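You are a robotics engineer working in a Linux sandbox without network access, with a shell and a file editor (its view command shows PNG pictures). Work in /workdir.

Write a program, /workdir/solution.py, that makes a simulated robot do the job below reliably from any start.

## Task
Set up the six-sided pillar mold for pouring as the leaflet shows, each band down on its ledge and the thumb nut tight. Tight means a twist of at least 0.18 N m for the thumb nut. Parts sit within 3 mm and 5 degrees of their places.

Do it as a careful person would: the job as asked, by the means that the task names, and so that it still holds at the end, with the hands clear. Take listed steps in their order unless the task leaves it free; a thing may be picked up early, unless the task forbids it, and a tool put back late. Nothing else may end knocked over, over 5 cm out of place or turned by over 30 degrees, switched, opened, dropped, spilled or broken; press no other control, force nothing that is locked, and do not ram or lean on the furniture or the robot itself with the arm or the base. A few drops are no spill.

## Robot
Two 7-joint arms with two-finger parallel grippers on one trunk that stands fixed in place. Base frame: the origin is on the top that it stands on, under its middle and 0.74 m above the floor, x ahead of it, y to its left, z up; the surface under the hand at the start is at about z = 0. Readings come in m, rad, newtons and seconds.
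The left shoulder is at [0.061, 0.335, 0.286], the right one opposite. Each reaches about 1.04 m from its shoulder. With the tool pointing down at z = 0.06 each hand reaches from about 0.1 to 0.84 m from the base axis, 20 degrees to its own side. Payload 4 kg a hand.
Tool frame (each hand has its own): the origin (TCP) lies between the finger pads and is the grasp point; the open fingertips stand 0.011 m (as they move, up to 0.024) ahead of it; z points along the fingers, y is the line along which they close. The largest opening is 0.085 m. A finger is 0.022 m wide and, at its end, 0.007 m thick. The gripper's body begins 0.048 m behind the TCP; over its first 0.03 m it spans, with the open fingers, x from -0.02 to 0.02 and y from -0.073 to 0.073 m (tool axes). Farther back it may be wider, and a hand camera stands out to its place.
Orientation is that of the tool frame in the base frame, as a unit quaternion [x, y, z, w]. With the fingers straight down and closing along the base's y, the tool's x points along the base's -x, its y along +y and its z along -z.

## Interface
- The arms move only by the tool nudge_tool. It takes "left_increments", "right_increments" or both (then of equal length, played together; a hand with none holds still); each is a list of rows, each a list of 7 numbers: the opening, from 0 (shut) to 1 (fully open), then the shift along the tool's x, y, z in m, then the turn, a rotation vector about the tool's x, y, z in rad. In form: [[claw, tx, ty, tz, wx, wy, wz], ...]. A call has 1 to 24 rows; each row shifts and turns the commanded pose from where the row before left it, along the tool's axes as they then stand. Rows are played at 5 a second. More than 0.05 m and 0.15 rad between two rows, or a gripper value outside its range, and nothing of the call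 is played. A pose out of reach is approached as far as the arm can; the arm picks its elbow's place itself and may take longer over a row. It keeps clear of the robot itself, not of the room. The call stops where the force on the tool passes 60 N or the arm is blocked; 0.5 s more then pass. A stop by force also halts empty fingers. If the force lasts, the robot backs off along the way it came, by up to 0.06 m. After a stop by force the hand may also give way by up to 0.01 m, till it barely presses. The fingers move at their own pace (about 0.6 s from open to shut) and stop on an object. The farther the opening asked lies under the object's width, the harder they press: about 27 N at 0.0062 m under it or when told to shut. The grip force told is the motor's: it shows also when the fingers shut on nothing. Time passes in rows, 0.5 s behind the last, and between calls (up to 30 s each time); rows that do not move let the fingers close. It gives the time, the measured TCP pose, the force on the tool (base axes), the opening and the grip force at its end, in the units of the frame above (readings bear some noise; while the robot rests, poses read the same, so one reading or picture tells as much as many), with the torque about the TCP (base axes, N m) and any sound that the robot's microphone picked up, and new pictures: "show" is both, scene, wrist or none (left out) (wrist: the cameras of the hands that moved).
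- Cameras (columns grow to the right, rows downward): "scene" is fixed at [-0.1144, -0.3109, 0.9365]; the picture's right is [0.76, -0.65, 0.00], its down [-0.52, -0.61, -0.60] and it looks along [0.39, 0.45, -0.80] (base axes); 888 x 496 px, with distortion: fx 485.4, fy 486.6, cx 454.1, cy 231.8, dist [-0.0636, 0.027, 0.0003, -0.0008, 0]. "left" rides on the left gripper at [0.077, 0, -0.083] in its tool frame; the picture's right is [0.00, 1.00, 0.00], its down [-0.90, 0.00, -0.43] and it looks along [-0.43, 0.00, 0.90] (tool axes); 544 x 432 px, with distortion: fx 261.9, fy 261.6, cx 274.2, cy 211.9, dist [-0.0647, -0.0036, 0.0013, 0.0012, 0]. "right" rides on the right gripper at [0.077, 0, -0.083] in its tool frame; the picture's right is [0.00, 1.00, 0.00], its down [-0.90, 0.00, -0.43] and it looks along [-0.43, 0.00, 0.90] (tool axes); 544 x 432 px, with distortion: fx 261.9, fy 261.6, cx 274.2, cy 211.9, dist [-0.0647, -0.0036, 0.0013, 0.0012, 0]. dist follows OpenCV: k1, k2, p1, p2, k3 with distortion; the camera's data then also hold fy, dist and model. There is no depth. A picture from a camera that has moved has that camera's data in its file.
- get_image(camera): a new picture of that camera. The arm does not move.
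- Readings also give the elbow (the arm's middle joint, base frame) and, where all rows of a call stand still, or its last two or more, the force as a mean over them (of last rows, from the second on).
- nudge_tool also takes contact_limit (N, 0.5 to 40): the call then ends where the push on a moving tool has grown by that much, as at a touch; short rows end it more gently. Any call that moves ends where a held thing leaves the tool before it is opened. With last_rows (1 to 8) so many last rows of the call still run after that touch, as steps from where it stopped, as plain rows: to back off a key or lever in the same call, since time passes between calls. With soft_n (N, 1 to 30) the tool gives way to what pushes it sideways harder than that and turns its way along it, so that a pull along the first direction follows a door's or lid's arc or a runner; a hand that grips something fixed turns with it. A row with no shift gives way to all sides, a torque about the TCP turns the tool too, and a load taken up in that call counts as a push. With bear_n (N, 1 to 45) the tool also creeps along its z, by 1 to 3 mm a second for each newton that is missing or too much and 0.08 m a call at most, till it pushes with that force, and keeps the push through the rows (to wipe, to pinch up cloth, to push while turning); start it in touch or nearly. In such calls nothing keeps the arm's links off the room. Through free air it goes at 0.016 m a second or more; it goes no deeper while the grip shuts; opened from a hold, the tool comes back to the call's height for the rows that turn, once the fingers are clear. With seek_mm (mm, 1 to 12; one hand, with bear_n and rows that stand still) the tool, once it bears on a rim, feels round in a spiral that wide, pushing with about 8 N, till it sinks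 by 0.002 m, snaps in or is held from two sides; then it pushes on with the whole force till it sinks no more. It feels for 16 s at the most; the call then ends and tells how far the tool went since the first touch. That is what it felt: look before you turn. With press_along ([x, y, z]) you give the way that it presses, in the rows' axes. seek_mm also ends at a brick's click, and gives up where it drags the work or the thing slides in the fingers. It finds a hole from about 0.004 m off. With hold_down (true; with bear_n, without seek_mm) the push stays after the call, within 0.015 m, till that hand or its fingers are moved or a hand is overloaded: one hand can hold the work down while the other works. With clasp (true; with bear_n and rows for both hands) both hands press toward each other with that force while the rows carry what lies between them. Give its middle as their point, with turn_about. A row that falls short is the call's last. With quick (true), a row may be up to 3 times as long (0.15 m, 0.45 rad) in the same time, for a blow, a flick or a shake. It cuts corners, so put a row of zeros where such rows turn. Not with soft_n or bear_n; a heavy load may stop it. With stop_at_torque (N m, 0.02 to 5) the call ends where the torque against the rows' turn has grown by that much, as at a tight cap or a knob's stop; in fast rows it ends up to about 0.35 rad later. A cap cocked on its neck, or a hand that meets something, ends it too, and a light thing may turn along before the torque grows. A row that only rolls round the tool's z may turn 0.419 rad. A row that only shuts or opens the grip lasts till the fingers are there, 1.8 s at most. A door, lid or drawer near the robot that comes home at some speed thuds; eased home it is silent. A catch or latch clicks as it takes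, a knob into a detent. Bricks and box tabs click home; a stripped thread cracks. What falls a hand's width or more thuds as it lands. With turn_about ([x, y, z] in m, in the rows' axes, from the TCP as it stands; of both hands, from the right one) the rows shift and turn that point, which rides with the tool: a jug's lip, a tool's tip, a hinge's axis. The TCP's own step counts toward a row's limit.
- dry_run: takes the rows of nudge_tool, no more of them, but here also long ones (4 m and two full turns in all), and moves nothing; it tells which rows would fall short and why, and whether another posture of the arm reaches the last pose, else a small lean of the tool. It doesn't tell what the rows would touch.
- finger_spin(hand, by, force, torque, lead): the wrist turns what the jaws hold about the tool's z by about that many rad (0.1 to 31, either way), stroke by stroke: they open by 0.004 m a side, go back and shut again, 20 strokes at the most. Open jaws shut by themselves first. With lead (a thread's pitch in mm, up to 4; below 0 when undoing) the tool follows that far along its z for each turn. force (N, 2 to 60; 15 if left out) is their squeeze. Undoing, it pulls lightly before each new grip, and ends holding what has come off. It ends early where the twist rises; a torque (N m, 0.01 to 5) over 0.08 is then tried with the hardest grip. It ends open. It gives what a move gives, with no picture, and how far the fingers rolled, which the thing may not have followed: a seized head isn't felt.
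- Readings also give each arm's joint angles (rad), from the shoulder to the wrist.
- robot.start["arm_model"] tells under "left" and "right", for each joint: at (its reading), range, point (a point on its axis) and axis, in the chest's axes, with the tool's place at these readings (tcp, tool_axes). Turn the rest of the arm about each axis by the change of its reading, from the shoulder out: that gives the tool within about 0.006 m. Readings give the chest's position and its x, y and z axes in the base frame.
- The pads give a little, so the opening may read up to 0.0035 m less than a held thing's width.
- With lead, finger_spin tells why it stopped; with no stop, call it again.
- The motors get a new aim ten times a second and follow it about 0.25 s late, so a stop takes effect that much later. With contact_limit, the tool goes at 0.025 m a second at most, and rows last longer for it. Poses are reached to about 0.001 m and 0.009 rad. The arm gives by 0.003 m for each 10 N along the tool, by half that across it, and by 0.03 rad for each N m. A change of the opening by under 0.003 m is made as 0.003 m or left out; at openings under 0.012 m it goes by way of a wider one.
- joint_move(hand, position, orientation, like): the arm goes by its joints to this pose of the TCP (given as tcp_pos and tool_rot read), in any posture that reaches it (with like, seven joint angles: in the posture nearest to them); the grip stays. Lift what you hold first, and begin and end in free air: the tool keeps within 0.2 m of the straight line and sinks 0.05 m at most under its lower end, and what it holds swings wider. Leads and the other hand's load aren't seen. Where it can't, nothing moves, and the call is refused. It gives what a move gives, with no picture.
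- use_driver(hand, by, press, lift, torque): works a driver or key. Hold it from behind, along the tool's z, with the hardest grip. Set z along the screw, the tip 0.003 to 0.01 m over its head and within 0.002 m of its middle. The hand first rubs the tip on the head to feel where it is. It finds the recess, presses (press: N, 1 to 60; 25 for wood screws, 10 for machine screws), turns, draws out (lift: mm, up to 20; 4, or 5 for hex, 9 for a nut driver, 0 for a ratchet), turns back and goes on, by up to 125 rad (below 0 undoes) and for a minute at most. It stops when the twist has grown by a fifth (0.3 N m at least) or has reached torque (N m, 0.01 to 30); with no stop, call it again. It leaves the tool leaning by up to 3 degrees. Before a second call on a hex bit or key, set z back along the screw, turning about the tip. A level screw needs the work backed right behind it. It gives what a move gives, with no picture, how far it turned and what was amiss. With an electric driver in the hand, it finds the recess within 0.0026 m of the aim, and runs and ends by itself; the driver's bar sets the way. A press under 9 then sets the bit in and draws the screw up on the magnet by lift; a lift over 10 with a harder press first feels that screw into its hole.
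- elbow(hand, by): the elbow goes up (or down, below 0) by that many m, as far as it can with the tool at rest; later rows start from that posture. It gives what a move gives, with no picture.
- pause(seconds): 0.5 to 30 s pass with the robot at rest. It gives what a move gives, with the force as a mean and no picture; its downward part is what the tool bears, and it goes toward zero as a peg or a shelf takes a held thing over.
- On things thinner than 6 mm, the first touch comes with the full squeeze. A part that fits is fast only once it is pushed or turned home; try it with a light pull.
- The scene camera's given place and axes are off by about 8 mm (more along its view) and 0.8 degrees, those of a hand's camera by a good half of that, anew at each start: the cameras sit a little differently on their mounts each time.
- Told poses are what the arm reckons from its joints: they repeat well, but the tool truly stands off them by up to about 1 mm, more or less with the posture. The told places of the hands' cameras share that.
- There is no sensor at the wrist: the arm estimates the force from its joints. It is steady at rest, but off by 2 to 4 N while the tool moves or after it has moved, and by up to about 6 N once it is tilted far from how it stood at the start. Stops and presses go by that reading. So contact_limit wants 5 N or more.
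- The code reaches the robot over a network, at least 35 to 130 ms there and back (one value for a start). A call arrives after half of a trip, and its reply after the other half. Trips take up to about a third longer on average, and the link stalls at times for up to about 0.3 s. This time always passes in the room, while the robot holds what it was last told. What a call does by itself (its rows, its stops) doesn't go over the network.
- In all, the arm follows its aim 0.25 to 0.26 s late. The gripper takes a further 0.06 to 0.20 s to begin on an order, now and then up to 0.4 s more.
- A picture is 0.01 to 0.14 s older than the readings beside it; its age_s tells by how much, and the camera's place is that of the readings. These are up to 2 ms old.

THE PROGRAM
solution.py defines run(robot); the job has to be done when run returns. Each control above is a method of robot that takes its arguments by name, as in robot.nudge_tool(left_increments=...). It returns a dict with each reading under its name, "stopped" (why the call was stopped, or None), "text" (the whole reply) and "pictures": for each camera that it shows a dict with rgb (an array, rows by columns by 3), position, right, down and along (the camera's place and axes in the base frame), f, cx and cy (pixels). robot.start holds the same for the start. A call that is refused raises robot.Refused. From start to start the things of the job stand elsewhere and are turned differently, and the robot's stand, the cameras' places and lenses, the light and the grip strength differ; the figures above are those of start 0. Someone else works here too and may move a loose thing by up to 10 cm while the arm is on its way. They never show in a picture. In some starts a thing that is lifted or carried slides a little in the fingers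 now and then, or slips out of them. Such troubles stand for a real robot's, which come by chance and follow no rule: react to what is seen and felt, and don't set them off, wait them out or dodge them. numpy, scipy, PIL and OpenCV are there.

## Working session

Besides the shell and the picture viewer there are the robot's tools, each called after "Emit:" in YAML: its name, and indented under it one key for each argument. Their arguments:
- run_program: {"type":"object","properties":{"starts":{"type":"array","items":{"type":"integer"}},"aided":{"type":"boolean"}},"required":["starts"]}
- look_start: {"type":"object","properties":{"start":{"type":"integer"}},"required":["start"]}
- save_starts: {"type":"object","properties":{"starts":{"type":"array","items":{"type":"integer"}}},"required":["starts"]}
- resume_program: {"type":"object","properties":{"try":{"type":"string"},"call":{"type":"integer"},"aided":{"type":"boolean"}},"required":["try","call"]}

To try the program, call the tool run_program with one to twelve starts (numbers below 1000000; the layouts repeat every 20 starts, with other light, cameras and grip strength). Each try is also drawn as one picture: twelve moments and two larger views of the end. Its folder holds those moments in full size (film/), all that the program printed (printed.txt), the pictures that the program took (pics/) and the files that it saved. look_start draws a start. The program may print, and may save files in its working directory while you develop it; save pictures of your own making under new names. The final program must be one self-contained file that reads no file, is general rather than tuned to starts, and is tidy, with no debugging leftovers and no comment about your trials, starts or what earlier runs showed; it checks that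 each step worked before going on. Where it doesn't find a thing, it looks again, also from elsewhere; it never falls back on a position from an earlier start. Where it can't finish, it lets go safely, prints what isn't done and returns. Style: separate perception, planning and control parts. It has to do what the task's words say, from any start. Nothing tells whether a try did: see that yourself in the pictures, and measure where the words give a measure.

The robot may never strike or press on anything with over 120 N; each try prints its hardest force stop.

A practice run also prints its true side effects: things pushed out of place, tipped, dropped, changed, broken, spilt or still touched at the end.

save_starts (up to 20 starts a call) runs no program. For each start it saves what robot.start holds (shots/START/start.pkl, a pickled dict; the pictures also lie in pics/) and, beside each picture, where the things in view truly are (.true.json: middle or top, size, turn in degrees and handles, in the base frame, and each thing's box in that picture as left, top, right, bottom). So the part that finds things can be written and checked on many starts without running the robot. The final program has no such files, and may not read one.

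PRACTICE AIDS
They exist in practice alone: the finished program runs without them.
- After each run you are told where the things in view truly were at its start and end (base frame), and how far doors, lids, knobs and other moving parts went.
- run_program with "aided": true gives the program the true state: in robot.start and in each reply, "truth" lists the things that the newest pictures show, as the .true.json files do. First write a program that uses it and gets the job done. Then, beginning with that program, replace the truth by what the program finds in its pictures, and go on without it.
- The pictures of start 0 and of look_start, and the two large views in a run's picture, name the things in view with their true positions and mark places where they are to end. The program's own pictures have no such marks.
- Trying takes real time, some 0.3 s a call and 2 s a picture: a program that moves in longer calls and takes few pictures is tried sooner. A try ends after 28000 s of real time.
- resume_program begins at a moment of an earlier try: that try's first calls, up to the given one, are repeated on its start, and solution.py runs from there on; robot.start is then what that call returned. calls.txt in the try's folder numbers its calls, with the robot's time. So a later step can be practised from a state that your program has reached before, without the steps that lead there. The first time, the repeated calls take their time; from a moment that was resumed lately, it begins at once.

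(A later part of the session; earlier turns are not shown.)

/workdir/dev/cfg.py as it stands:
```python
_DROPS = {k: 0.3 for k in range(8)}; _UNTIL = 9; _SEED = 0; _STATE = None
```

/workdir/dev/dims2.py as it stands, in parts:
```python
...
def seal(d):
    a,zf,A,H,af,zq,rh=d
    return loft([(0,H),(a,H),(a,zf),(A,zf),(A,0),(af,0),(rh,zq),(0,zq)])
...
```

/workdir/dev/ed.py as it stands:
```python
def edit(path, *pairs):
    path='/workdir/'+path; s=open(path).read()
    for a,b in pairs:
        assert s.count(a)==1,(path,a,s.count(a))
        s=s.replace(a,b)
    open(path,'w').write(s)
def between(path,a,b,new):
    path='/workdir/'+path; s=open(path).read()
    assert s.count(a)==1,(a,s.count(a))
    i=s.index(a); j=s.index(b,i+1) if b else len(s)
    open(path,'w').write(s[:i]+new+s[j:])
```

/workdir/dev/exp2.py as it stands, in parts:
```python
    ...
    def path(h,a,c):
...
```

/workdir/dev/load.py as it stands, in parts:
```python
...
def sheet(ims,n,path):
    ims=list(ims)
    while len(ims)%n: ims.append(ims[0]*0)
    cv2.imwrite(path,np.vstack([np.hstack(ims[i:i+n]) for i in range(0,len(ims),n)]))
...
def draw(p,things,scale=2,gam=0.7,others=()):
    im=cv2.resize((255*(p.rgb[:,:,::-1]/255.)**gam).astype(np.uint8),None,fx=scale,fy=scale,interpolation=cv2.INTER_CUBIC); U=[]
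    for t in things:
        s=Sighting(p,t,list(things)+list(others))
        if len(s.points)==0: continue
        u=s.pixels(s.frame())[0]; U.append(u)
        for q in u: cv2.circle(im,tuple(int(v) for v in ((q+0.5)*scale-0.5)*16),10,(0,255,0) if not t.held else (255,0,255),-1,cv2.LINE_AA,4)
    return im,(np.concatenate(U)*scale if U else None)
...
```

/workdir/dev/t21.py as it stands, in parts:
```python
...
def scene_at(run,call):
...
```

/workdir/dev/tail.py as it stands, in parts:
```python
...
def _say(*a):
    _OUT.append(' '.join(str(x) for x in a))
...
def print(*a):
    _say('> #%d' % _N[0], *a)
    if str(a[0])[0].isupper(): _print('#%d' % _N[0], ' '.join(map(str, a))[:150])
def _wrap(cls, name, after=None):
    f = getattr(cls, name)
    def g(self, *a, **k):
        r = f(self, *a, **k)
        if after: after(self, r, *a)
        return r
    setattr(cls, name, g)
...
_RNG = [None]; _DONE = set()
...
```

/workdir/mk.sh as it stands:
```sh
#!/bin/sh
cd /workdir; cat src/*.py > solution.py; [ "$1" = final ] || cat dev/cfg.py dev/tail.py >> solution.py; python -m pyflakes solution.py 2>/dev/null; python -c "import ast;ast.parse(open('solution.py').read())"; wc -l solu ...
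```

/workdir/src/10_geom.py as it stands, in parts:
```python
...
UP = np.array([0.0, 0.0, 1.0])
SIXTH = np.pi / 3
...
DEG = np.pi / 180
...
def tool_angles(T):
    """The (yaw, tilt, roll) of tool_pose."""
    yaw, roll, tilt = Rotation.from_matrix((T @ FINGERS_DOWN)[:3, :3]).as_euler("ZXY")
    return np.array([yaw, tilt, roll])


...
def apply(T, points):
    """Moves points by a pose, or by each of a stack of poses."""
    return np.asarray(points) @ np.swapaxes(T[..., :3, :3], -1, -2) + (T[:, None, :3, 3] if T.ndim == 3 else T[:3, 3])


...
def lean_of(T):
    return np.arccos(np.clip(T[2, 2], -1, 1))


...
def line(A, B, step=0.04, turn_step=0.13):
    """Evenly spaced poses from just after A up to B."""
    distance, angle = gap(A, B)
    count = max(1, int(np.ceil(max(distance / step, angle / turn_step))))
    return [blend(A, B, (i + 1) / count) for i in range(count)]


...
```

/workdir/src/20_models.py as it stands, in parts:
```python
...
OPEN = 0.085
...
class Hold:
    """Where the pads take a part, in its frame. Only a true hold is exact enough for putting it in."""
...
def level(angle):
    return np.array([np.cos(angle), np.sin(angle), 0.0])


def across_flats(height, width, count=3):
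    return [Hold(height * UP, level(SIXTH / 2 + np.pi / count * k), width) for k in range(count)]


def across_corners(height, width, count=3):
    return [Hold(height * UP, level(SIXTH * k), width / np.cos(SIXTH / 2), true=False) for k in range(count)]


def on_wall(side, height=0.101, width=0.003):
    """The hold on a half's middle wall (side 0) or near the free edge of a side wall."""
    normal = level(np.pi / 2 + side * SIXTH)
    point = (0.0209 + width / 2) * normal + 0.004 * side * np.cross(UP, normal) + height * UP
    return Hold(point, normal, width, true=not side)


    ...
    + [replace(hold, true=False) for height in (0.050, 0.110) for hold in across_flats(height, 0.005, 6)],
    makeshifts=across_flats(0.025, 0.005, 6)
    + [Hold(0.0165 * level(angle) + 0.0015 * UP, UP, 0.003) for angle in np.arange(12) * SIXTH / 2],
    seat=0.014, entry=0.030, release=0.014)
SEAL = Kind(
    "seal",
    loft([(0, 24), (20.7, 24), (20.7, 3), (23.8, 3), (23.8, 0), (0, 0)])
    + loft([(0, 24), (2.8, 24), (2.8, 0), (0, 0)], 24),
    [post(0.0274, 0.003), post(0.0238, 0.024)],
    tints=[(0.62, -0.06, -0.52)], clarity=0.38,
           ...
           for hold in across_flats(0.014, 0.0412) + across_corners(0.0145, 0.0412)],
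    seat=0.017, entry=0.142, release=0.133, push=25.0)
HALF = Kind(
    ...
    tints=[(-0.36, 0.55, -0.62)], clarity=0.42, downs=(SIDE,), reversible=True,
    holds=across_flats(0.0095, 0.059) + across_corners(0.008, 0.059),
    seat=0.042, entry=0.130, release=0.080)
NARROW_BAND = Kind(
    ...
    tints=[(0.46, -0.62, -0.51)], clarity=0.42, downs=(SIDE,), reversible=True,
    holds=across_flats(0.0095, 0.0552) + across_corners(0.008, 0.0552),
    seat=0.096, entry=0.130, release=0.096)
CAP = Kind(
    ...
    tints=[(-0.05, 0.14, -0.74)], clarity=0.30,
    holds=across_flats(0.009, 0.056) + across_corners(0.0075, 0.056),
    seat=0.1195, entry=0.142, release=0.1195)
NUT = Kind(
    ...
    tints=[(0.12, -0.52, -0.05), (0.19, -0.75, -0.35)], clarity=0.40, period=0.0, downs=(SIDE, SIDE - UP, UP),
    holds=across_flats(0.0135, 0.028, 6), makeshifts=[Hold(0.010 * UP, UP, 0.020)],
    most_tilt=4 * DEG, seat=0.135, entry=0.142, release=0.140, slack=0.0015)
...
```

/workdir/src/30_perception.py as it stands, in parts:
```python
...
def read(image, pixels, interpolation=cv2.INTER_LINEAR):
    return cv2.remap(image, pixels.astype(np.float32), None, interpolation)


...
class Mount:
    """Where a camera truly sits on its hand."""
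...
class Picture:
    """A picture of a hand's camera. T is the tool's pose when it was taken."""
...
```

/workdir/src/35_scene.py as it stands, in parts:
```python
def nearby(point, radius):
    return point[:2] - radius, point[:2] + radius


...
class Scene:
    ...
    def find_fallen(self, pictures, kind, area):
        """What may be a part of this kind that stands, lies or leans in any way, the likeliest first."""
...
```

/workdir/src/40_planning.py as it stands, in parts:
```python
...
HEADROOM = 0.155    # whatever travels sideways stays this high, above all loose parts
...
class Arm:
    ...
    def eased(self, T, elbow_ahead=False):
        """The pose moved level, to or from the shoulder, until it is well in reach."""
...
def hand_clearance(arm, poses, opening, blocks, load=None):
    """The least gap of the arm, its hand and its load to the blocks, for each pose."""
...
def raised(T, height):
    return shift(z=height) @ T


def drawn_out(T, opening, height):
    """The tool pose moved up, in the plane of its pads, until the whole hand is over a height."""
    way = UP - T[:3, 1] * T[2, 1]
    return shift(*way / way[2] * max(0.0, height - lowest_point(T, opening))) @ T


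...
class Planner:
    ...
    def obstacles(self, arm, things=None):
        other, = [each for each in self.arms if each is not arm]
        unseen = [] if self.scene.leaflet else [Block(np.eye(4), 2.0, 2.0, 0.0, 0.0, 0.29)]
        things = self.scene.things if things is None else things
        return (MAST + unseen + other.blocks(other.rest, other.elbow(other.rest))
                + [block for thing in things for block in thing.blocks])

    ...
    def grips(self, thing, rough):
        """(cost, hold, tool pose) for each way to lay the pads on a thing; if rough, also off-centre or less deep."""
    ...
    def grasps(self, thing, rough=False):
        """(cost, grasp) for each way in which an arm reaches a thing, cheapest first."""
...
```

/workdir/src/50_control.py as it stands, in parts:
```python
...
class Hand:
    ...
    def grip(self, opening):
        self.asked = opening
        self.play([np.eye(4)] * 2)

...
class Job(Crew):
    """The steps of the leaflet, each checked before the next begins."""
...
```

```bash
cd /workdir; export OMP_NUM_THREADS=1; cat > dev/t45.py <<'E'
import sys; a=sys.argv; sys.argv=a[:1]
exec(open('/workdir/dev/t21.py').read())
S=[s for s in pickle.load(open(glob.glob('/workdir/runs/050_start227/shots.pkl')[0],'rb')) if 182<=s['call']<=188]
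sc,pl,s,_=scene_at('050_start227',187); ps=[Picture(s,s['tcp'],Mount(s['mount']),s['opening']) for s in S]
t=sc.find_fallen(ps,SEAL,nearby(np.array([-0.014,0.086]),0.09))[0]; print(t.T)
sheet([draw(p,[t],1)[0] for p in ps],2,'/workdir/dev/o.png')
sc.loose.append(t); pickle.dump(t.T,open('/tmp/seal.pkl','wb'))
G=list(pl.grips(t,True)); print(len(G))
gs=pl.grasps(t,True); print(len(gs))
rows=[]
for c,g in gs:
    others=[x for x in sc.things if x is not t]; blocks=pl.obstacles(g.arm,others)
    above=g.arm.eased(drawn_out(g.near,OPEN,HEADROOM))
    a1=hand_clearance(g.arm,line(g.near,g.pick,0.015),g.opening,blocks).min()
    a2=hand_clearance(g.arm,line(above,g.near),g.opening,blocks).min()
    a3=hand_clearance(g.arm,[g.overlook,above,raised(above,0.08)],OPEN,blocks)
    rows.append((-a1,g.arm.side,(tool_angles(g.pick)/DEG).round(),round(a2,3),a3))
for r in sorted(rows,key=cost_of)[:12]: print(r)
E
python dev/t45.py
```

```text
[[-0.058 -0.146  0.988 -0.026]
 [-0.998  0.009 -0.058  0.087]
 [-0.    -0.989 -0.146  0.024]
 [ 0.     0.     0.     1.   ]]
194
239
(np.float64(-0.006301721041221215), 'right', array([-179.,  -36.,   30.]), np.float64(-0.004), array([ 0.003, -0.019, -0.019]))
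(np.float64(-0.006301721041221215), 'right', array([  1.,  36., -30.]), np.float64(-0.022), array([ 0.003, -0.038, -0.035]))
(np.float64(-0.005533813290036186), 'right', array([-179.,  -36.,   30.]), np.float64(-0.005), array([ 0.001, -0.02 , -0.021]))
(np.float64(-0.005533813290036186), 'right', array([  1.,  36., -30.]), np.float64(-0.022), array([ 0.001, -0.038, -0.034]))
(np.float64(-0.004576173474744037), 'right', array([-179.,  -36.,   30.]), np.float64(-0.007), array([-0.   , -0.022, -0.022]))
(np.float64(-0.004576173474744023), 'right', array([  1.,  36., -30.]), np.float64(-0.021), array([-0.   , -0.037, -0.033]))
(np.float64(-0.004356491238120664), 'right', array([-179.,  -48.,   30.]), np.float64(0.019), array([0.001, 0.003, 0.001]))
(np.float64(-0.003552600514601288), 'right', array([-179.,  -60.,   30.]), np.float64(0.01), array([0.001, 0.005, 0.008]))
(np.float64(-0.0028476652999719423), 'right', array([-179.,  -60.,   30.]), np.float64(0.011), array([-0.   ,  0.005,  0.008]))
(np.float64(-0.0020518841648446955), 'right', array([-179.,  -60.,   30.]), np.float64(0.011), array([-0.001,  0.005,  0.008]))
(np.float64(0.006864503170655753), 'left', array([177.,  48.,  -0.]), np.float64(-0.005), array([-0.012, -0.011, -0.011]))
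(np.float64(0.007038131084736254), 'left', array([177.,  48.,  -0.]), np.float64(-0.005), array([-0.012, -0.011, -0.011]))
```

View /workdir/dev/o.png

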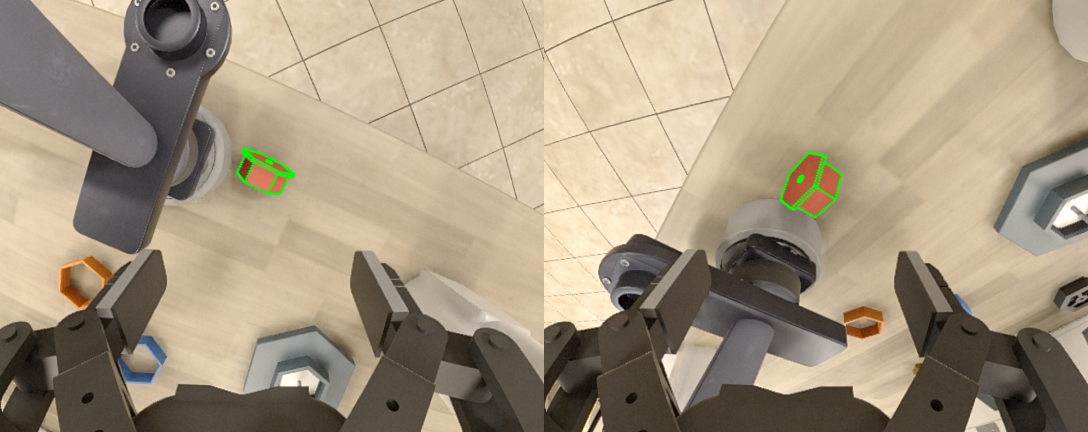

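```bash
cd /workdir; export OMP_NUM_THREADS=1; time python dev/t34.py robot all 40
```

```text
robot wick pin {'free': 1, 'ok': 28, 'rough': 8, 'NONE': 3} t max 13.5 fails (seed,rest) [(11, 0), (19, 1), (24, 0)]
robot seal {'free': 1, 'NONE': 9, 'ok': 26, 'rough': 4} t max 3.2 fails (seed,rest) [(1, 1), (2, 2), (6, 1), (12, 1), (19, 1), (24, 1), (25, 1), (29, 2), (39, 2)]
robot mold half {'rough': 18, 'ok': 16, 'NONE': 5, 'free': 1} t max 3.4 fails (seed,rest) [(7, 4), (19, 2), (23, 4), (26, 0), (32, 0)]
robot wide band {'rough': 14, 'ok': 20, 'NONE': 6} t max 2.9 fails (seed,rest) [(2, 1), (19, 1), (25, 1), (29, 1), (31, 1), (39, 1)]
robot narrow band {'NONE': 7, 'ok': 20, 'rough': 13} t max 2.7 fails (seed,rest) [(0, 1), (2, 1), (19, 1), (25, 1), (29, 1), (31, 1), (39, 1)]
robot centering cap {'ok': 29, 'rough': 6, 'NONE': 5} t max 3.3 fails (seed,rest) [(6, 1), (19, 1), (25, 1), (31, 1), (39, 2)]
Still running in the background as job /tmp/bash_jobs.1000/3dda5a751d82 (pid 25849).
```

```bash
cd /workdir; export OMP_NUM_THREADS=1; sleep 45; cat /tmp/bash_jobs.1000/3dda5a751d82/stdout | tail -1; cat > /tmp/e4.py <<'E'
import sys; sys.path.insert(0,'dev')
from ed import edit, between
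edit('src/20_models.py',
('''def on_wall(side,''','''def across_ends(radius, width, count=6, **options):
    """Holds on the top and the underside of a part that lies on its side."""
    return [Hold(radius * level(angle) + width / 2 * UP, UP, width, **options)
            for angle in SIXTH / 2 + np.arange(count) * 2 * np.pi / count]


def on_wall(side,'''),
('''    makeshifts=across_flats(0.025, 0.005, 6)
    + [Hold(0.0165 * level(angle) + 0.0015 * UP, UP, 0.003) for angle in np.arange(12) * SIXTH / 2],
''','''    makeshifts=across_flats(0.025, 0.005, 6) + across_ends(0.0165, 0.003, 12),
'''),
('''    seat=0.017, entry=0.142,''','''    makeshifts=across_ends(0.010, 0.024, squeeze=0.005),
    seat=0.017, entry=0.142,'''),
('''    holds=across_flats(0.0095, 0.059) + across_corners(0.008, 0.059),
''','''    holds=across_flats(0.0095, 0.059) + across_corners(0.008, 0.059), makeshifts=across_ends(0.024, 0.016),
'''),
('''    holds=across_flats(0.0095, 0.0552) + across_corners(0.008, 0.0552),
''','''    holds=across_flats(0.0095, 0.0552) + across_corners(0.008, 0.0552), makeshifts=across_ends(0.022, 0.016),
'''),
('''    holds=across_flats(0.009, 0.056) + across_corners(0.0075, 0.056),
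''','''    holds=across_flats(0.009, 0.056) + across_corners(0.0075, 0.056), makeshifts=across_ends(0.022, 0.015),
'''),
('''makeshifts=[Hold(0.010 * UP, UP, 0.020)],''','''makeshifts=across_ends(0.0, 0.020, 1),'''))
E
python /tmp/e4.py; python dev/t45.py | tail -12;  timeout 480 python dev/t34.py robot "seal,wide band,centering cap" 40
```

```text
robot centering cap {'ok': 29, 'rough': 6, 'NONE': 5} t max 3.3 fails (seed,rest) [(6, 1), (19, 1), (25, 1), (31, 1), (39, 2)]
(np.float64(-0.006301721041221215), 'right', array([-179.,  -36.,   30.]), np.float64(-0.004), array([ 0.003, -0.019, -0.019]))
(np.float64(-0.006301721041221215), 'right', array([  1.,  36., -30.]), np.float64(-0.022), array([ 0.003, -0.038, -0.035]))
(np.float64(-0.005533813290036186), 'right', array([-179.,  -36.,   30.]), np.float64(-0.005), array([ 0.001, -0.02 , -0.021]))
(np.float64(-0.005533813290036186), 'right', array([  1.,  36., -30.]), np.float64(-0.022), array([ 0.001, -0.038, -0.034]))
(np.float64(-0.004576173474744037), 'right', array([-179.,  -36.,   30.]), np.float64(-0.007), array([-0.   , -0.022, -0.022]))
(np.float64(-0.004576173474744023), 'right', array([  1.,  36., -30.]), np.float64(-0.021), array([-0.   , -0.037, -0.033]))
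(np.float64(-0.004356491238120664), 'right', array([-179.,  -48.,   30.]), np.float64(0.019), array([0.001, 0.003, 0.001]))
(np.float64(-0.003552600514601288), 'right', array([-179.,  -60.,   30.]), np.float64(0.01), array([0.001, 0.005, 0.008]))
(np.float64(-0.0028476652999719423), 'right', array([-179.,  -60.,   30.]), np.float64(0.011), array([-0.   ,  0.005,  0.008]))
(np.float64(-0.0020518841648446955), 'right', array([-179.,  -60.,   30.]), np.float64(0.011), array([-0.001,  0.005,  0.008]))
(np.float64(0.006864503170655753), 'left', array([177.,  48.,  -0.]), np.float64(-0.005), array([-0.012, -0.011, -0.011]))
(np.float64(0.007038131084736254), 'left', array([177.,  48.,  -0.]), np.float64(-0.005), array([-0.012, -0.011, -0.011]))
robot seal {'free': 2, 'NONE': 7, 'ok': 26, 'rough': 5} t max 5.8 fails (seed,rest) [(2, 2), (12, 1), (19, 1), (24, 1), (25, 1), (29, 2), (39, 2)]
robot wide band {'rough': 17, 'ok': 20, 'NONE': 3} t max 4.5 fails (seed,rest) [(2, 1), (19, 1), (39, 1)]
robot centering cap {'ok': 29, 'rough': 9, 'NONE': 2} t max 5.3 fails (seed,rest) [(19, 1), (39, 2)]
```

```bash
cd /workdir; export OMP_NUM_THREADS=1; cat >> dev/tail.py <<'E'
_aim = Job.aim; _AIMS = Counter(); _WHEN = {}
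def _a(self):
    _aim(self)
    step = len(self.scene.built); _AIMS[step] += 1
    if step not in _WHEN: _WHEN[step] = int(_RNG[0].integers(1, 3)) if _RNG[0].random() < globals().get('_LATE', {}).get(step, 0) else 0
    if _AIMS[step] == _WHEN[step]:
        h = self.hand
        h.grip(min(OPEN, h.load.hold.width + 0.012)); h.grip(h.load.hold.grip_opening)
        print('Test drop late', h.load.kind.name, _WHEN[step], np.round(apply(h.pose, h.load.middle), 3))
Job.aim = _a
_wrap(Scene, 'find_fallen_in', lambda sc, r, pictures, kind: _say('   #%d found in mold' % _N[0], kind.name, r and (np.round(r.middle, 3), round(lean_of(r.T) / DEG))))
E
echo '_DROPS = {}; _LATE = {k: 0.55 for k in range(8)}; _UNTIL = 9; _SEED = 0; _STATE = None' > dev/cfg.py; ./mk.sh
```

```text
2450 solution.py
```

Emit:
run_program:
  starts: [234,235,236,237,238,239,240,241]
  aided: true

```text
start 234: the program ran to its end; ended at 940 s after 432 calls; force stops 0; side effects: none; picture: runs/051_start234/film.png
truly, at the start (base frame, m): mold foot middle [0.208, 0.196, 0.015], turned -92.0 degrees; wick pin middle [0.379, 0.214, 0.064], turned -118.0 degrees; mold seal middle [0.292, 0.487, 0.012], turned 95.0 degrees; mold half middle [0.425, 0.051, 0.055], turned -178.0 degrees; mold half middle [0.403, 0.329, 0.055], turned 1.0 degrees; wide band middle [0.3, 0.062, 0.008], turned -138.0 degrees; narrow band middle [0.223, -0.212, 0.008], turned -168.0 degrees; centering cap middle [0.365, -0.114, 0.008], turned -54.0 degrees; thumb nut middle [0.44, -0.209, 0.01], turned 9.0 degrees; leaflet middle [0.608, 0.221, 0.133], turned -96.0 degrees
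truly, at the end (base frame, m): mold foot middle [0.208, 0.196, 0.015], turned -92.0 degrees; wick pin middle [0.208, 0.196, 0.078], turned 145.0 degrees; mold half middle [0.2, 0.184, 0.075], turned 147.0 degrees; mold half middle [0.215, 0.208, 0.075], turned -33.0 degrees; wide band middle [0.208, 0.196, 0.05], turned -93.0 degrees; narrow band middle [0.207, 0.196, 0.104], turned -93.0 degrees; centering cap middle [0.208, 0.196, 0.127], turned -33.0 degrees; thumb nut middle [0.208, 0.196, 0.145], turned -141.0 degrees
#69 Test drop late wick pin 1 [0.208 0.197 0.109]
#208 Test drop late mold half 2 [0.217 0.211 0.104]
#218 Setback: the mold half is not in the hand.
#285 Test drop late narrow band 2 [0.208 0.195 0.145]
#294 Setback: the narrow band is not in the hand.
#364 Test drop late thumb nut 2 [0.207 0.196 0.158]
#404 Twist on the nut: 0.02 N m.
#424 Twist on the nut: 0.28 N m.
#432 The mold is set up.

start 235: the program ran to its end; ended at 1116 s after 505 calls; force stops 0; side effects: none; picture: runs/051_start235/film.png
truly, at the start (base frame, m): mold foot middle [0.317, 0.018, 0.015], turned -15.0 degrees; wick pin middle [0.376, 0.332, 0.064], turned -119.0 degrees; mold seal middle [0.316, 0.144, 0.012], turned 15.0 degrees; mold half middle [0.159, 0.05, 0.055], turned 71.0 degrees; mold half middle [0.241, 0.26, 0.055], turned 155.0 degrees; wide band middle [0.156, -0.127, 0.008], turned -26.0 degrees; narrow band middle [0.322, -0.293, 0.008], turned -159.0 degrees; centering cap middle [0.539, -0.23, 0.008], turned 118.0 degrees; thumb nut middle [0.345, -0.208, 0.01], turned 131.0 degrees; leaflet middle [0.527, 0.059, 0.133], turned -86.0 degrees
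truly, at the end (base frame, m): mold foot middle [0.317, 0.018, 0.015], turned -15.0 degrees; mold half middle [0.321, 0.031, 0.075], turned -16.0 degrees; mold half middle [0.313, 0.004, 0.075], turned 164.0 degrees; wide band middle [0.316, 0.018, 0.05], turned 44.0 degrees; narrow band middle [0.316, 0.018, 0.104], turned -136.0 degrees; centering cap middle [0.317, 0.018, 0.127], turned -76.0 degrees; thumb nut middle [0.317, 0.017, 0.145], turned 80.0 degrees
#117 Test drop late seal 2 [0.317 0.017 0.161]
#173 Setback: the right hand was stopped: stopped in row 7 (right hand): the held thing left the tool; the commanded pose is now the measured one.
#174 Setback: the mold half is not in the hand.
#214 Test drop late mold half 1 [0.313 0.001 0.21 ]
#220 Setback: the mold half is not in the hand.
#399 Test drop late narrow band 2 [0.317 0.018 0.144]
#408 Setback: the narrow band is not in the hand.
#473 Test drop late thumb nut 1 [0.317 0.018 0.167]
#477 Setback: the thumb nut is not in the hand.
#498 Twist on the nut: 0.35 N m.
#505 The mold is set up.

start 236: the program ran to its end; ended at 1619 s after 781 calls; force stops 0; side effects: none; picture: runs/051_start236/film.png
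truly, at the start (base frame, m): mold foot middle [0.349, 0.003, 0.015], turned -89.0 degrees; wick pin middle [0.389, 0.187, 0.064], turned -72.0 degrees; mold seal middle [0.087, 0.106, 0.012], turned 6.0 degrees; mold half middle [0.262, 0.185, 0.055], turned -36.0 degrees; mold half middle [0.357, 0.337, 0.055], turned -92.0 degrees; wide band middle [0.175, -0.144, 0.008], turned -31.0 degrees; narrow band middle [0.138, -0.023, 0.008], turned -134.0 degrees; centering cap middle [0.278, -0.193, 0.008], turned 9.0 degrees; thumb nut middle [0.308, -0.34, 0.01], turned -154.0 degrees; leaflet middle [0.566, -0.082, 0.133], turned -97.0 degrees
truly, at the end (base frame, m): mold foot middle [0.349, 0.003, 0.015], turned -89.0 degrees; mold half middle [0.356, -0.009, 0.075], turned -150.0 degrees; mold half middle [0.342, 0.016, 0.075], turned 30.0 degrees; wide band middle [0.349, 0.004, 0.05], turned -30.0 degrees; narrow band middle [0.349, 0.004, 0.104], turned -150.0 degrees; centering cap middle [0.349, 0.004, 0.127], turned 90.0 degrees; thumb nut middle [0.349, 0.003, 0.145], turned 164.0 degrees
#171 Test drop late mold half 2 [ 0.34  -0.012  0.103]
#180 Setback: the mold half is not in the hand.
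#214 Test drop late mold half 1 [0.358 0.019 0.212]
#220 Setback: the mold half is not in the hand.
#252 Setback: the mold half met something above the table.
#261 Setback: the mold half met something above the table.
#267 Setback: the mold half met something above the table.
#272 Setback: the mold half met something above the table.
#294 Setback: a half has come out of the mold.
#331 Setback: the right hand has no free way.
#439 Test drop late narrow band 1 [0.349 0.003 0.163]
#443 Setback: the narrow band is not in the hand.
#470 Test drop late centering cap 1 [0.349 0.003 0.163]
#476 Setback: the centering cap is not in the hand.
#511 Test drop late thumb nut 2 [0.348 0.004 0.16 ]
#543 Twist on the nut: 0.04 N m.
#549 Setback: the thumb nut does not show on the mold.
#569 Setback: the thumb nut is out of the hands' reach.
#612 Setback: the right hand has no free way.
#774 Twist on the nut: 0.25 N m.
#781 The mold is set up.

start 237: the program ran to its end; ended at 1110 s after 552 calls; force stops 2, the hardest at 70 N; side effects: hm half2 is still touched; picture: runs/051_start237/film.png
truly, at the start (base frame, m): mold foot middle [0.362, 0.013, 0.015], turned -22.0 degrees; wick pin middle [0.377, 0.42, 0.064], turned 175.0 degrees; mold seal middle [0.193, 0.236, 0.012], turned 74.0 degrees; mold half middle [0.376, 0.237, 0.055], turned 87.0 degrees; mold half middle [0.188, 0.132, 0.055], turned 137.0 degrees; wide band middle [0.183, 0.032, 0.008], turned -81.0 degrees; narrow band middle [0.195, -0.154, 0.008], turned -48.0 degrees; centering cap middle [0.306, 0.186, 0.008], turned -3.0 degrees; thumb nut middle [0.347, -0.15, 0.01], turned 81.0 degrees; leaflet middle [0.579, -0.021, 0.133], turned -88.0 degrees
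truly, at the end (base frame, m): mold foot middle [0.362, 0.013, 0.015], turned -22.0 degrees; wick pin middle [0.362, 0.012, 0.078], turned 99.0 degrees; mold seal middle [0.362, 0.012, 0.029], turned 99.0 degrees; mold half middle [0.353, 0.024, 0.075], turned 38.0 degrees; mold half middle [0.424, -0.043, 0.204], turned -58.0 degrees; wide band middle [0.215, 0.013, 0.008], turned -72.0 degrees; narrow band middle [0.088, -0.099, 0.008], turned 69.0 degrees; centering cap middle [0.306, 0.186, 0.008], turned -3.0 degrees; thumb nut middle [0.347, -0.15, 0.01], turned 81.0 degrees; leaflet middle [0.579, -0.021, 0.133], turned -88.0 degrees
#81 Test drop late wick pin 2 [0.36  0.012 0.101]
#176 Setback: the right hand was stopped: stopped in row 3 (right hand): the held thing left the tool; the commanded pose is now the measured one.
#178 Setback: the mold half is not in the hand.
#223 Test drop late mold half 1 [0.349 0.027 0.21 ]
#226 Setback: the mold half is not in the hand.
#305 Setback: the left hand was stopped: stopped in row 4 (left hand): the held thing left the tool; the commanded pose is now the measured one.
#307 Setback: the mold half is not in the hand.
#408 Setback: the left hand did not get to its place.
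#422 Setback: the left hand did not get to its place.
#434 Setback: the left hand was stopped: stopped in row 2 (left hand): the force on the tool passed its limit at 66 N (the readings are from after the stop
#446 Setback: the left hand was stopped: stopped in row 2 (left hand): the force on the tool passed its limit at 70 N (the readings are from after the stop
#453 Setback: the left hand did not get to its place.
#459 Setback: the left hand did not get to its place.
#465 Setback: the left hand did not get to its place.
#471 Setback: the left hand did not get to its place.
#479 Setback: the left hand did not get to its place.
#487 Setback: the left hand did not get to its place.
#494 Setback: the left hand did not get to its place.
#504 Setback: the left hand did not get to its place.
#511 Setback: the left hand did not get to its place.
#523 Setback: the left hand did not get to its place.
#524 Giving up: the mold half could not be built in.
#552 Not done: mold half, mold half, wide band, narrow band, centering cap, thumb nut

start 238: the program ran to its end; ended at 778 s after 370 calls; force stops 0; side effects: none; picture: runs/051_start238/film.png
truly, at the start (base frame, m): mold foot middle [0.267, -0.016, 0.015], turned 4.0 degrees; wick pin middle [0.031, 0.139, 0.064], turned 160.0 degrees; mold seal middle [0.201, 0.321, 0.012], turned 10.0 degrees; mold half middle [0.317, 0.301, 0.055], turned 1.0 degrees; mold half middle [0.212, 0.186, 0.055], turned -59.0 degrees; wide band middle [0.206, -0.268, 0.008], turned 154.0 degrees; narrow band middle [0.396, -0.147, 0.008], turned 61.0 degrees; centering cap middle [0.307, 0.212, 0.008], turned 38.0 degrees; thumb nut middle [0.139, -0.031, 0.01], turned 172.0 degrees; leaflet middle [0.504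, 0.184, 0.133], turned -94.0 degrees; fall candle middle [0.838, 0.4, 0.084], turned -98.0 degrees; fall candle middle [0.835, 0.258, 0.084], turned -81.0 degrees; fall candle middle [0.835, -0.026, 0.084], turned -90.0 degrees; fall candle middle [0.835, -0.168, 0.084], turned -83.0 degrees
truly, at the end (base frame, m): mold foot middle [0.267, -0.016, 0.015], turned 4.0 degrees; wick pin middle [0.267, -0.016, 0.078], turned -58.0 degrees; mold half middle [0.266, -0.002, 0.075], turned 3.0 degrees; mold half middle [0.268, -0.03, 0.075], turned -177.0 degrees; wide band middle [0.267, -0.016, 0.05], turned -177.0 degrees; narrow band middle [0.267, -0.016, 0.104], turned -177.0 degrees; centering cap middle [0.267, -0.016, 0.127], turned 3.0 degrees; thumb nut middle [0.267, -0.016, 0.145], turned 127.0 degrees
#106 Test drop late seal 1 [ 0.265 -0.016  0.169]
#109 Setback: the seal is not in the hand.
#167 Test drop late mold half 1 [ 0.269 -0.034  0.212]
#173 Setback: the mold half is not in the hand.
#363 Twist on the nut: 0.37 N m.
#370 The mold is set up.

start 239: the program ran to its end; ended at 951 s after 485 calls; force stops 0; side effects: none; picture: runs/051_start239/film.png
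truly, at the start (base frame, m): mold foot middle [0.376, -0.031, 0.015], turned 71.0 degrees; wick pin middle [0.162, -0.216, 0.064], turned -99.0 degrees; mold seal middle [0.541, 0.02, 0.012], turned -71.0 degrees; mold half middle [0.123, -0.02, 0.055], turned -165.0 degrees; mold half middle [0.093, 0.071, 0.055], turned 109.0 degrees; wide band middle [0.511, -0.225, 0.008], turned -36.0 degrees; narrow band middle [0.635, -0.134, 0.008], turned -15.0 degrees; centering cap middle [0.635, -0.235, 0.008], turned 166.0 degrees; thumb nut middle [0.737, 0.043, 0.01], turned 104.0 degrees; leaflet middle [0.393, 0.214, 0.133], turned 5.0 degrees; fall candle middle [0.476, 0.585, 0.084], turned 0.0 degrees; fall candle middle [0.334, 0.587, 0.084], turned -6.0 degrees
truly, at the end (base frame, m): mold foot middle [0.376, -0.031, 0.015], turned 71.0 degrees; wick pin middle [0.376, -0.031, 0.078], turned -171.0 degrees; mold half middle [0.365, -0.04, 0.075], turned 131.0 degrees; mold half middle [0.387, -0.022, 0.075], turned -49.0 degrees; wide band middle [0.376, -0.031, 0.05], turned 71.0 degrees; narrow band middle [0.376, -0.031, 0.104], turned 71.0 degrees; centering cap middle [0.377, -0.031, 0.127], turned -109.0 degrees; thumb nut middle [0.376, -0.031, 0.145], turned 18.0 degrees; fall candle middle [0.334, 0.587, 0.084], turned -6.0 degrees; pillar candle middle [0.34, 0.79, 0.196], turned -50.0 degrees; pillar candle middle [0.23, 0.79, 0.211], turned 114.0 degrees; fall candle middle [0.476, 0.585, 0.084], turned 0.0 degrees; pillar candle middle [0.45, 0.79, 0.181], turned -130.0 degrees; fall candle middle [0.192, 0.585, 0.084], turned 9.0 degrees; display riser middle [0.405, 0.79, 0.088], turned 0.0 degrees; fall candle middle [0.618, 0.585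, 0.084], turned 7.0 degrees
#94 Setback: the seal does not show between the fingers.
#118 Test drop late seal 2 [ 0.375 -0.032  0.161]
#196 Test drop late mold half 2 [ 0.361 -0.044  0.104]
#204 Setback: the mold half is not in the hand.
#281 Setback: the mold half is not where it was.
#308 Test drop late wide band 2 [ 0.376 -0.032  0.145]
#317 Setback: the wide band is not in the hand.
#387 Test drop late centering cap 2 [ 0.376 -0.031  0.157]
#396 Setback: the centering cap is not in the hand.
#478 Twist on the nut: 0.35 N m.
#485 The mold is set up.

start 240: the program ran to its end; ended at 1420 s after 649 calls; force stops 0; side effects: none; picture: runs/051_start240/film.png
truly, at the start (base frame, m): mold foot middle [0.355, 0.058, 0.015], turned -83.0 degrees; wick pin middle [0.26, 0.389, 0.064], turned -117.0 degrees; mold seal middle [0.364, 0.416, 0.012], turned -113.0 degrees; mold half middle [0.145, 0.212, 0.055], turned -168.0 degrees; mold half middle [0.332, 0.236, 0.055], turned 65.0 degrees; wide band middle [0.161, 0.138, 0.008], turned 0.0 degrees; narrow band middle [0.239, -0.21, 0.008], turned -7.0 degrees; centering cap middle [0.37, -0.274, 0.008], turned -147.0 degrees; thumb nut middle [0.191, 0.053, 0.01], turned -136.0 degrees; leaflet middle [0.591, 0.079, 0.133], turned -99.0 degrees
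truly, at the end (base frame, m): mold foot middle [0.355, 0.058, 0.015], turned -83.0 degrees; wick pin middle [0.355, 0.057, 0.078], turned -145.0 degrees; mold half middle [0.37, 0.059, 0.075], turned -84.0 degrees; mold half middle [0.341, 0.056, 0.075], turned 96.0 degrees; wide band middle [0.355, 0.058, 0.05], turned -24.0 degrees; narrow band middle [0.355, 0.058, 0.104], turned -24.0 degrees; centering cap middle [0.355, 0.058, 0.127], turned -24.0 degrees; thumb nut middle [0.355, 0.057, 0.145], turned 104.0 degrees
#30 Leaving out a view: the left hand did not get to its place.
#182 Test drop late mold half 2 [0.347 0.041 0.104]
#195 Setback: the mold half does not show on the mold.
#260 Setback: the mold half is out of the hands' reach.
#410 Test drop late wide band 1 [0.356 0.058 0.165]
#415 Setback: the wide band is not in the hand.
#460 Setback: the left hand was stopped: stopped in row 10 (left hand): the held thing left the tool; the commanded pose is now the measured one.
#461 Setback: the narrow band is not in the hand.
#578 Test drop late centering cap 1 [0.355 0.058 0.162]
#584 Setback: the centering cap is not in the hand.
#613 Test drop late thumb nut 1 [0.355 0.056 0.162]
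#619 Setback: the thumb nut is not in the hand.
#641 Twist on the nut: 0.30 N m.
#649 The mold is set up.

start 241: the program ran to its end; ended at 1586 s after 816 calls; force stops 0; side effects: none; picture: runs/051_start241/film.png
truly, at the start (base frame, m): mold foot middle [0.243, 0.049, 0.015], turned -91.0 degrees; wick pin middle [0.383, -0.029, 0.064], turned -15.0 degrees; mold seal middle [0.053, 0.129, 0.012], turned -61.0 degrees; mold half middle [0.248, 0.209, 0.055], turned 72.0 degrees; mold half middle [0.37, 0.198, 0.055], turned -52.0 degrees; wide band middle [0.119, -0.216, 0.008], turned 29.0 degrees; narrow band middle [0.108, -0.052, 0.008], turned -166.0 degrees; centering cap middle [0.4, -0.131, 0.008], turned -27.0 degrees; thumb nut middle [0.331, -0.267, 0.01], turned 137.0 degrees; leaflet middle [0.564, 0.052, 0.133], turned -87.0 degrees
truly, at the end (base frame, m): mold foot middle [0.243, 0.049, 0.015], turned -91.0 degrees; mold half middle [0.249, 0.036, 0.075], turned -153.0 degrees; mold half middle [0.236, 0.061, 0.075], turned 27.0 degrees; wide band middle [0.243, 0.049, 0.05], turned -92.0 degrees; narrow band middle [0.243, 0.049, 0.104], turned -93.0 degrees; centering cap middle [0.243, 0.049, 0.127], turned -33.0 degrees; thumb nut middle [0.243, 0.048, 0.145], turned 1.0 degrees
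#107 Test drop late seal 1 [0.242 0.047 0.168]
#110 Setback: the seal is not in the hand.
#170 Test drop late mold half 1 [0.234 0.065 0.212]
#176 Setback: the mold half is not in the hand.
#186 Setback: the mold half does not show on the mold.
#194 Setback: the mold half does not show on the mold.
#202 Setback: the mold half does not show on the mold.
#336 Setback: the mold half does not go in.
#437 Setback: a half has come out of the mold.
#648 Setback: the narrow band does not show between the fingers.
#748 Test drop late thumb nut 2 [0.242 0.049 0.159]
#752 Setback: the left hand did not get to its place.
#793 Twist on the nut: 0.08 N m.
#809 Twist on the nut: 0.40 N m.
#816 The mold is set up.
```

```bash
cd /workdir; sed -n '/#305/,$p' runs/051_start237/log.txt | cut -c1-230 | head -90; sed -n '395,440p' runs/051_start237/calls.txt | cut -c1-200
```

```text
   #305 nudge_tool stopped: stopped in row 4 (left hand): the held thing left the tool; the commanded pose is now the measured one [1.4 0.3 0.7]
> #305 Setback: the left hand was stopped: stopped in row 4 (left hand): the held thing left the tool; the commanded pose is now the measured one.
> #307 Setback: the mold half is not in the hand.
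   #308 grip 0.0125 -> 0.0128 F 0.0
   #312 track foot True [360.8  11.8] -21.4 agr 0.52
   #312 found in mold mold half None
   #322 found mold half 4  [(array([ 0.243, -0.167,  0.013]), 93)]
   #329 found mold half 3  [(array([ 0.243, -0.167,  0.013]), 93)]
   #329 found mold half 4  []
   #329 found narrow band 4  [(array([ 0.086, -0.098,  0.008]), 0)]
   #337 found narrow band 3  [(array([ 0.087, -0.098,  0.008]), 0)]
   #337 grasp ('right', 'mold half', array([0.   , 0.003, 0.062]), False, 0.004, array([103.,  36.,   0.]), array([ 0.24 , -0.153,  0.033]))
   #342 track mold half True [ 256.1 -218.9] 12.6 agr 0.63
   #342 track wide band False [214.5  12.6] -132.3 agr 0.00
   #343 grip 0.0838 -> 0.0848 F 0.1
   #345 track mold half True [ 256.  -219.7] 12.6 agr 0.59
   #345 track mold half True [ 256.2 -219.6] 12.7 agr 0.63
   #350 feel left [-0.6 -0.3  0.5] F [-0.9 -0.2  0.1]
   #355 grip 0.0000 -> 0.0600 F 40.8
   #357 load mold half True agr 0.58 open 0.0600 drift [0. 0. 0.] [0. 0. 0.]
   #360 load mold half True agr 0.45 open 0.0600 drift [ 0.2  0.2 -0. ] [-0.   0.3  0. ]
   #365 feel left [0.8 0.5 3.7] F [-1.8 -2.4  5.3]
   #366 grip 0.0818 -> 0.0816 F 0.0
   #367 set down [0.417 0.313 0.055] 0 [ 60. -56.   0.]
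   #374 found mold half 3  [(array([0.417, 0.315, 0.055]), 0)]
   #374 grasp ('left', 'mold half', array([0.   , 0.022, 0.101]), True, 0.004, array([-30.,   0.,  -0.]), array([0.421, 0.321, 0.118]))
   #380 track mold half True [411.3 302.1] -30.1 agr 0.53
   #381 grip 0.0270 -> 0.0275 F 0.0
   #383 track mold half True [410.9 302.1] -30.5 agr 0.51
   #383 track mold half True [411.  302.1] -30.3 agr 0.54
   #388 feel left [-0.3 -0.5 -0.1] F [0.9 2.7 0.3]
   #393 grip 0.0000 -> 0.0027 F 35.8
   #395 load mold half True agr 0.55 open 0.0027 drift [0. 0. 0.] [0. 0. 0.]
   #398 load mold half True agr 0.51 open 0.0027 drift [-0.4  0.1  5. ] [-0.  -0.3 -0. ]
   #398 track foot True [363.3  11.5] -21.7 agr 0.54
   #403 feel left [ 0.3  2.4 38.2] F [1.  0.7 0.1]
   #404 load mold half True agr 0.50 open 0.0027 drift [-0.4 -0.1  4.9] [ 0.1 -0.4 -0. ]
   #404 track foot True [364.   10.4] -21.5 agr 0.52
> #408 Setback: the left hand did not get to its place.
   #412 load mold half True agr 0.53 open 0.0027 drift [-0.4 -0.3  5. ] [ 0.2 -0.4 -0. ]
   #412 track foot True [363.8  11.5] -21.5 agr 0.55
   #417 feel left [ 1.3  0.1 30.2] F [-1.7  0.5  1.6]
   #418 load mold half True agr 0.50 open 0.0027 drift [-0.3 -1.   5.1] [ 0.6 -0.3  0. ]
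   #418 track foot True [364.   10.5] -21.5 agr 0.51
> #422 Setback: the left hand did not get to its place.
   #426 load mold half True agr 0.51 open 0.0027 drift [-1.1 -0.4  5.2] [ 0.2 -0.7  0.1]
   #426 track foot True [363.4  11.8] -21.4 agr 0.56
   #429 feel left [-0.3 -0.2 52.7] F [1.9 1.4 0.8]
   #430 load mold half True agr 0.51 open 0.0027 drift [-0.7 -0.5  5.1] [ 0.3 -0.6  0.1]
   #430 track foot True [364.2  11. ] -21.4 agr 0.59
   #434 nudge_tool stopped: stopped in row 2 (left hand): the force on the tool passed its limit at 66 N (the readings are from after the stop); the commanded pose is now the measured one [-0.6  1.9  6. ]
> #434 Setback: the left hand was stopped: stopped in row 2 (left hand): the force on the tool passed its limit at 66 N (the readings are from after the stop); the commanded pose is now the measured one.
   #438 load mold half True agr 0.57 open 0.0027 drift [ -1.1  -0.1 -15.4] [ 0.1 -0.3  0.1]
   #438 track foot True [363.3  12.1] -21.8 agr 0.53
   #441 feel left [ 0.1  0.4 52.7] F [-1.   0.4  0. ]
   #442 load mold half True agr 0.56 open 0.0027 drift [ -1.1  -0.  -15.7] [ 0.  -0.4  0.2]
   #442 track foot True [363.7  11. ] -21.6 agr 0.61
   #446 nudge_tool stopped: stopped in row 2 (left hand): the force on the tool passed its limit at 70 N (the readings are from after the stop); the commanded pose is now the measured one [-2.   1.8  4.5]
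> #446 Setback: the left hand was stopped: stopped in row 2 (left hand): the force on the tool passed its limit at 70 N (the readings are from after the stop); the commanded pose is now the measured one.
> #453 Setback: the left hand did not get to its place.
> #459 Setback: the left hand did not get to its place.
> #465 Setback: the left hand did not get to its place.
> #471 Setback: the left hand did not get to its place.
> #479 Setback: the left hand did not get to its place.
> #487 Setback: the left hand did not get to its place.
> #494 Setback: the left hand did not get to its place.
> #504 Setback: the left hand did not get to its place.
> #511 Setback: the left hand did not get to its place.
> #523 Setback: the left hand did not get to its place.
> #524 Giving up: the mold half could not be built in.
> #552 Not done: mold half, mold half, wide band, narrow band, centering cap, thumb nut
peak MB 270 cpu 385.047135
395 954.7 s nudge_tool
396 959.6 s nudge_tool
397 960.5 s elbow
398 961.2 s nudge_tool
399 962.4 s nudge_tool
400 963.2 s nudge_tool
401 963.9 s nudge_tool
402 964.7 s nudge_tool
403 968.2 s nudge_tool
404 969.0 s nudge_tool
405 970.0 s nudge_tool
406 970.7 s nudge_tool
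407 971.5 s nudge_tool
408 972.4 s nudge_tool
409 974.3 s nudge_tool
410 975.3 s nudge_tool
411 976.6 s elbow
412 977.4 s nudge_tool
413 978.4 s nudge_tool
414 979.1 s nudge_tool
415 979.9 s nudge_tool
416 980.6 s nudge_tool
417 985.0 s nudge_tool
418 985.7 s nudge_tool
419 986.9 s nudge_tool
420 987.7 s nudge_tool
421 988.5 s nudge_tool
422 989.2 s nudge_tool
423 991.1 s nudge_tool
424 991.9 s nudge_tool
425 993.3 s elbow
426 994.1 s nudge_tool
427 995.3 s nudge_tool
428 998.8 s nudge_tool
429 999.8 s nudge_tool
430 1000.6 s nudge_tool
431 1001.6 s nudge_tool
432 1002.6 s nudge_tool
433 1003.4 s nudge_tool
434 1004.3 s nudge_tool
435 1006.0 s nudge_tool
436 1007.0 s nudge_tool
437 1008.5 s elbow
438 1009.2 s nudge_tool
439 1010.4 s nudge_tool
440 1013.8 s nudge_tool
```

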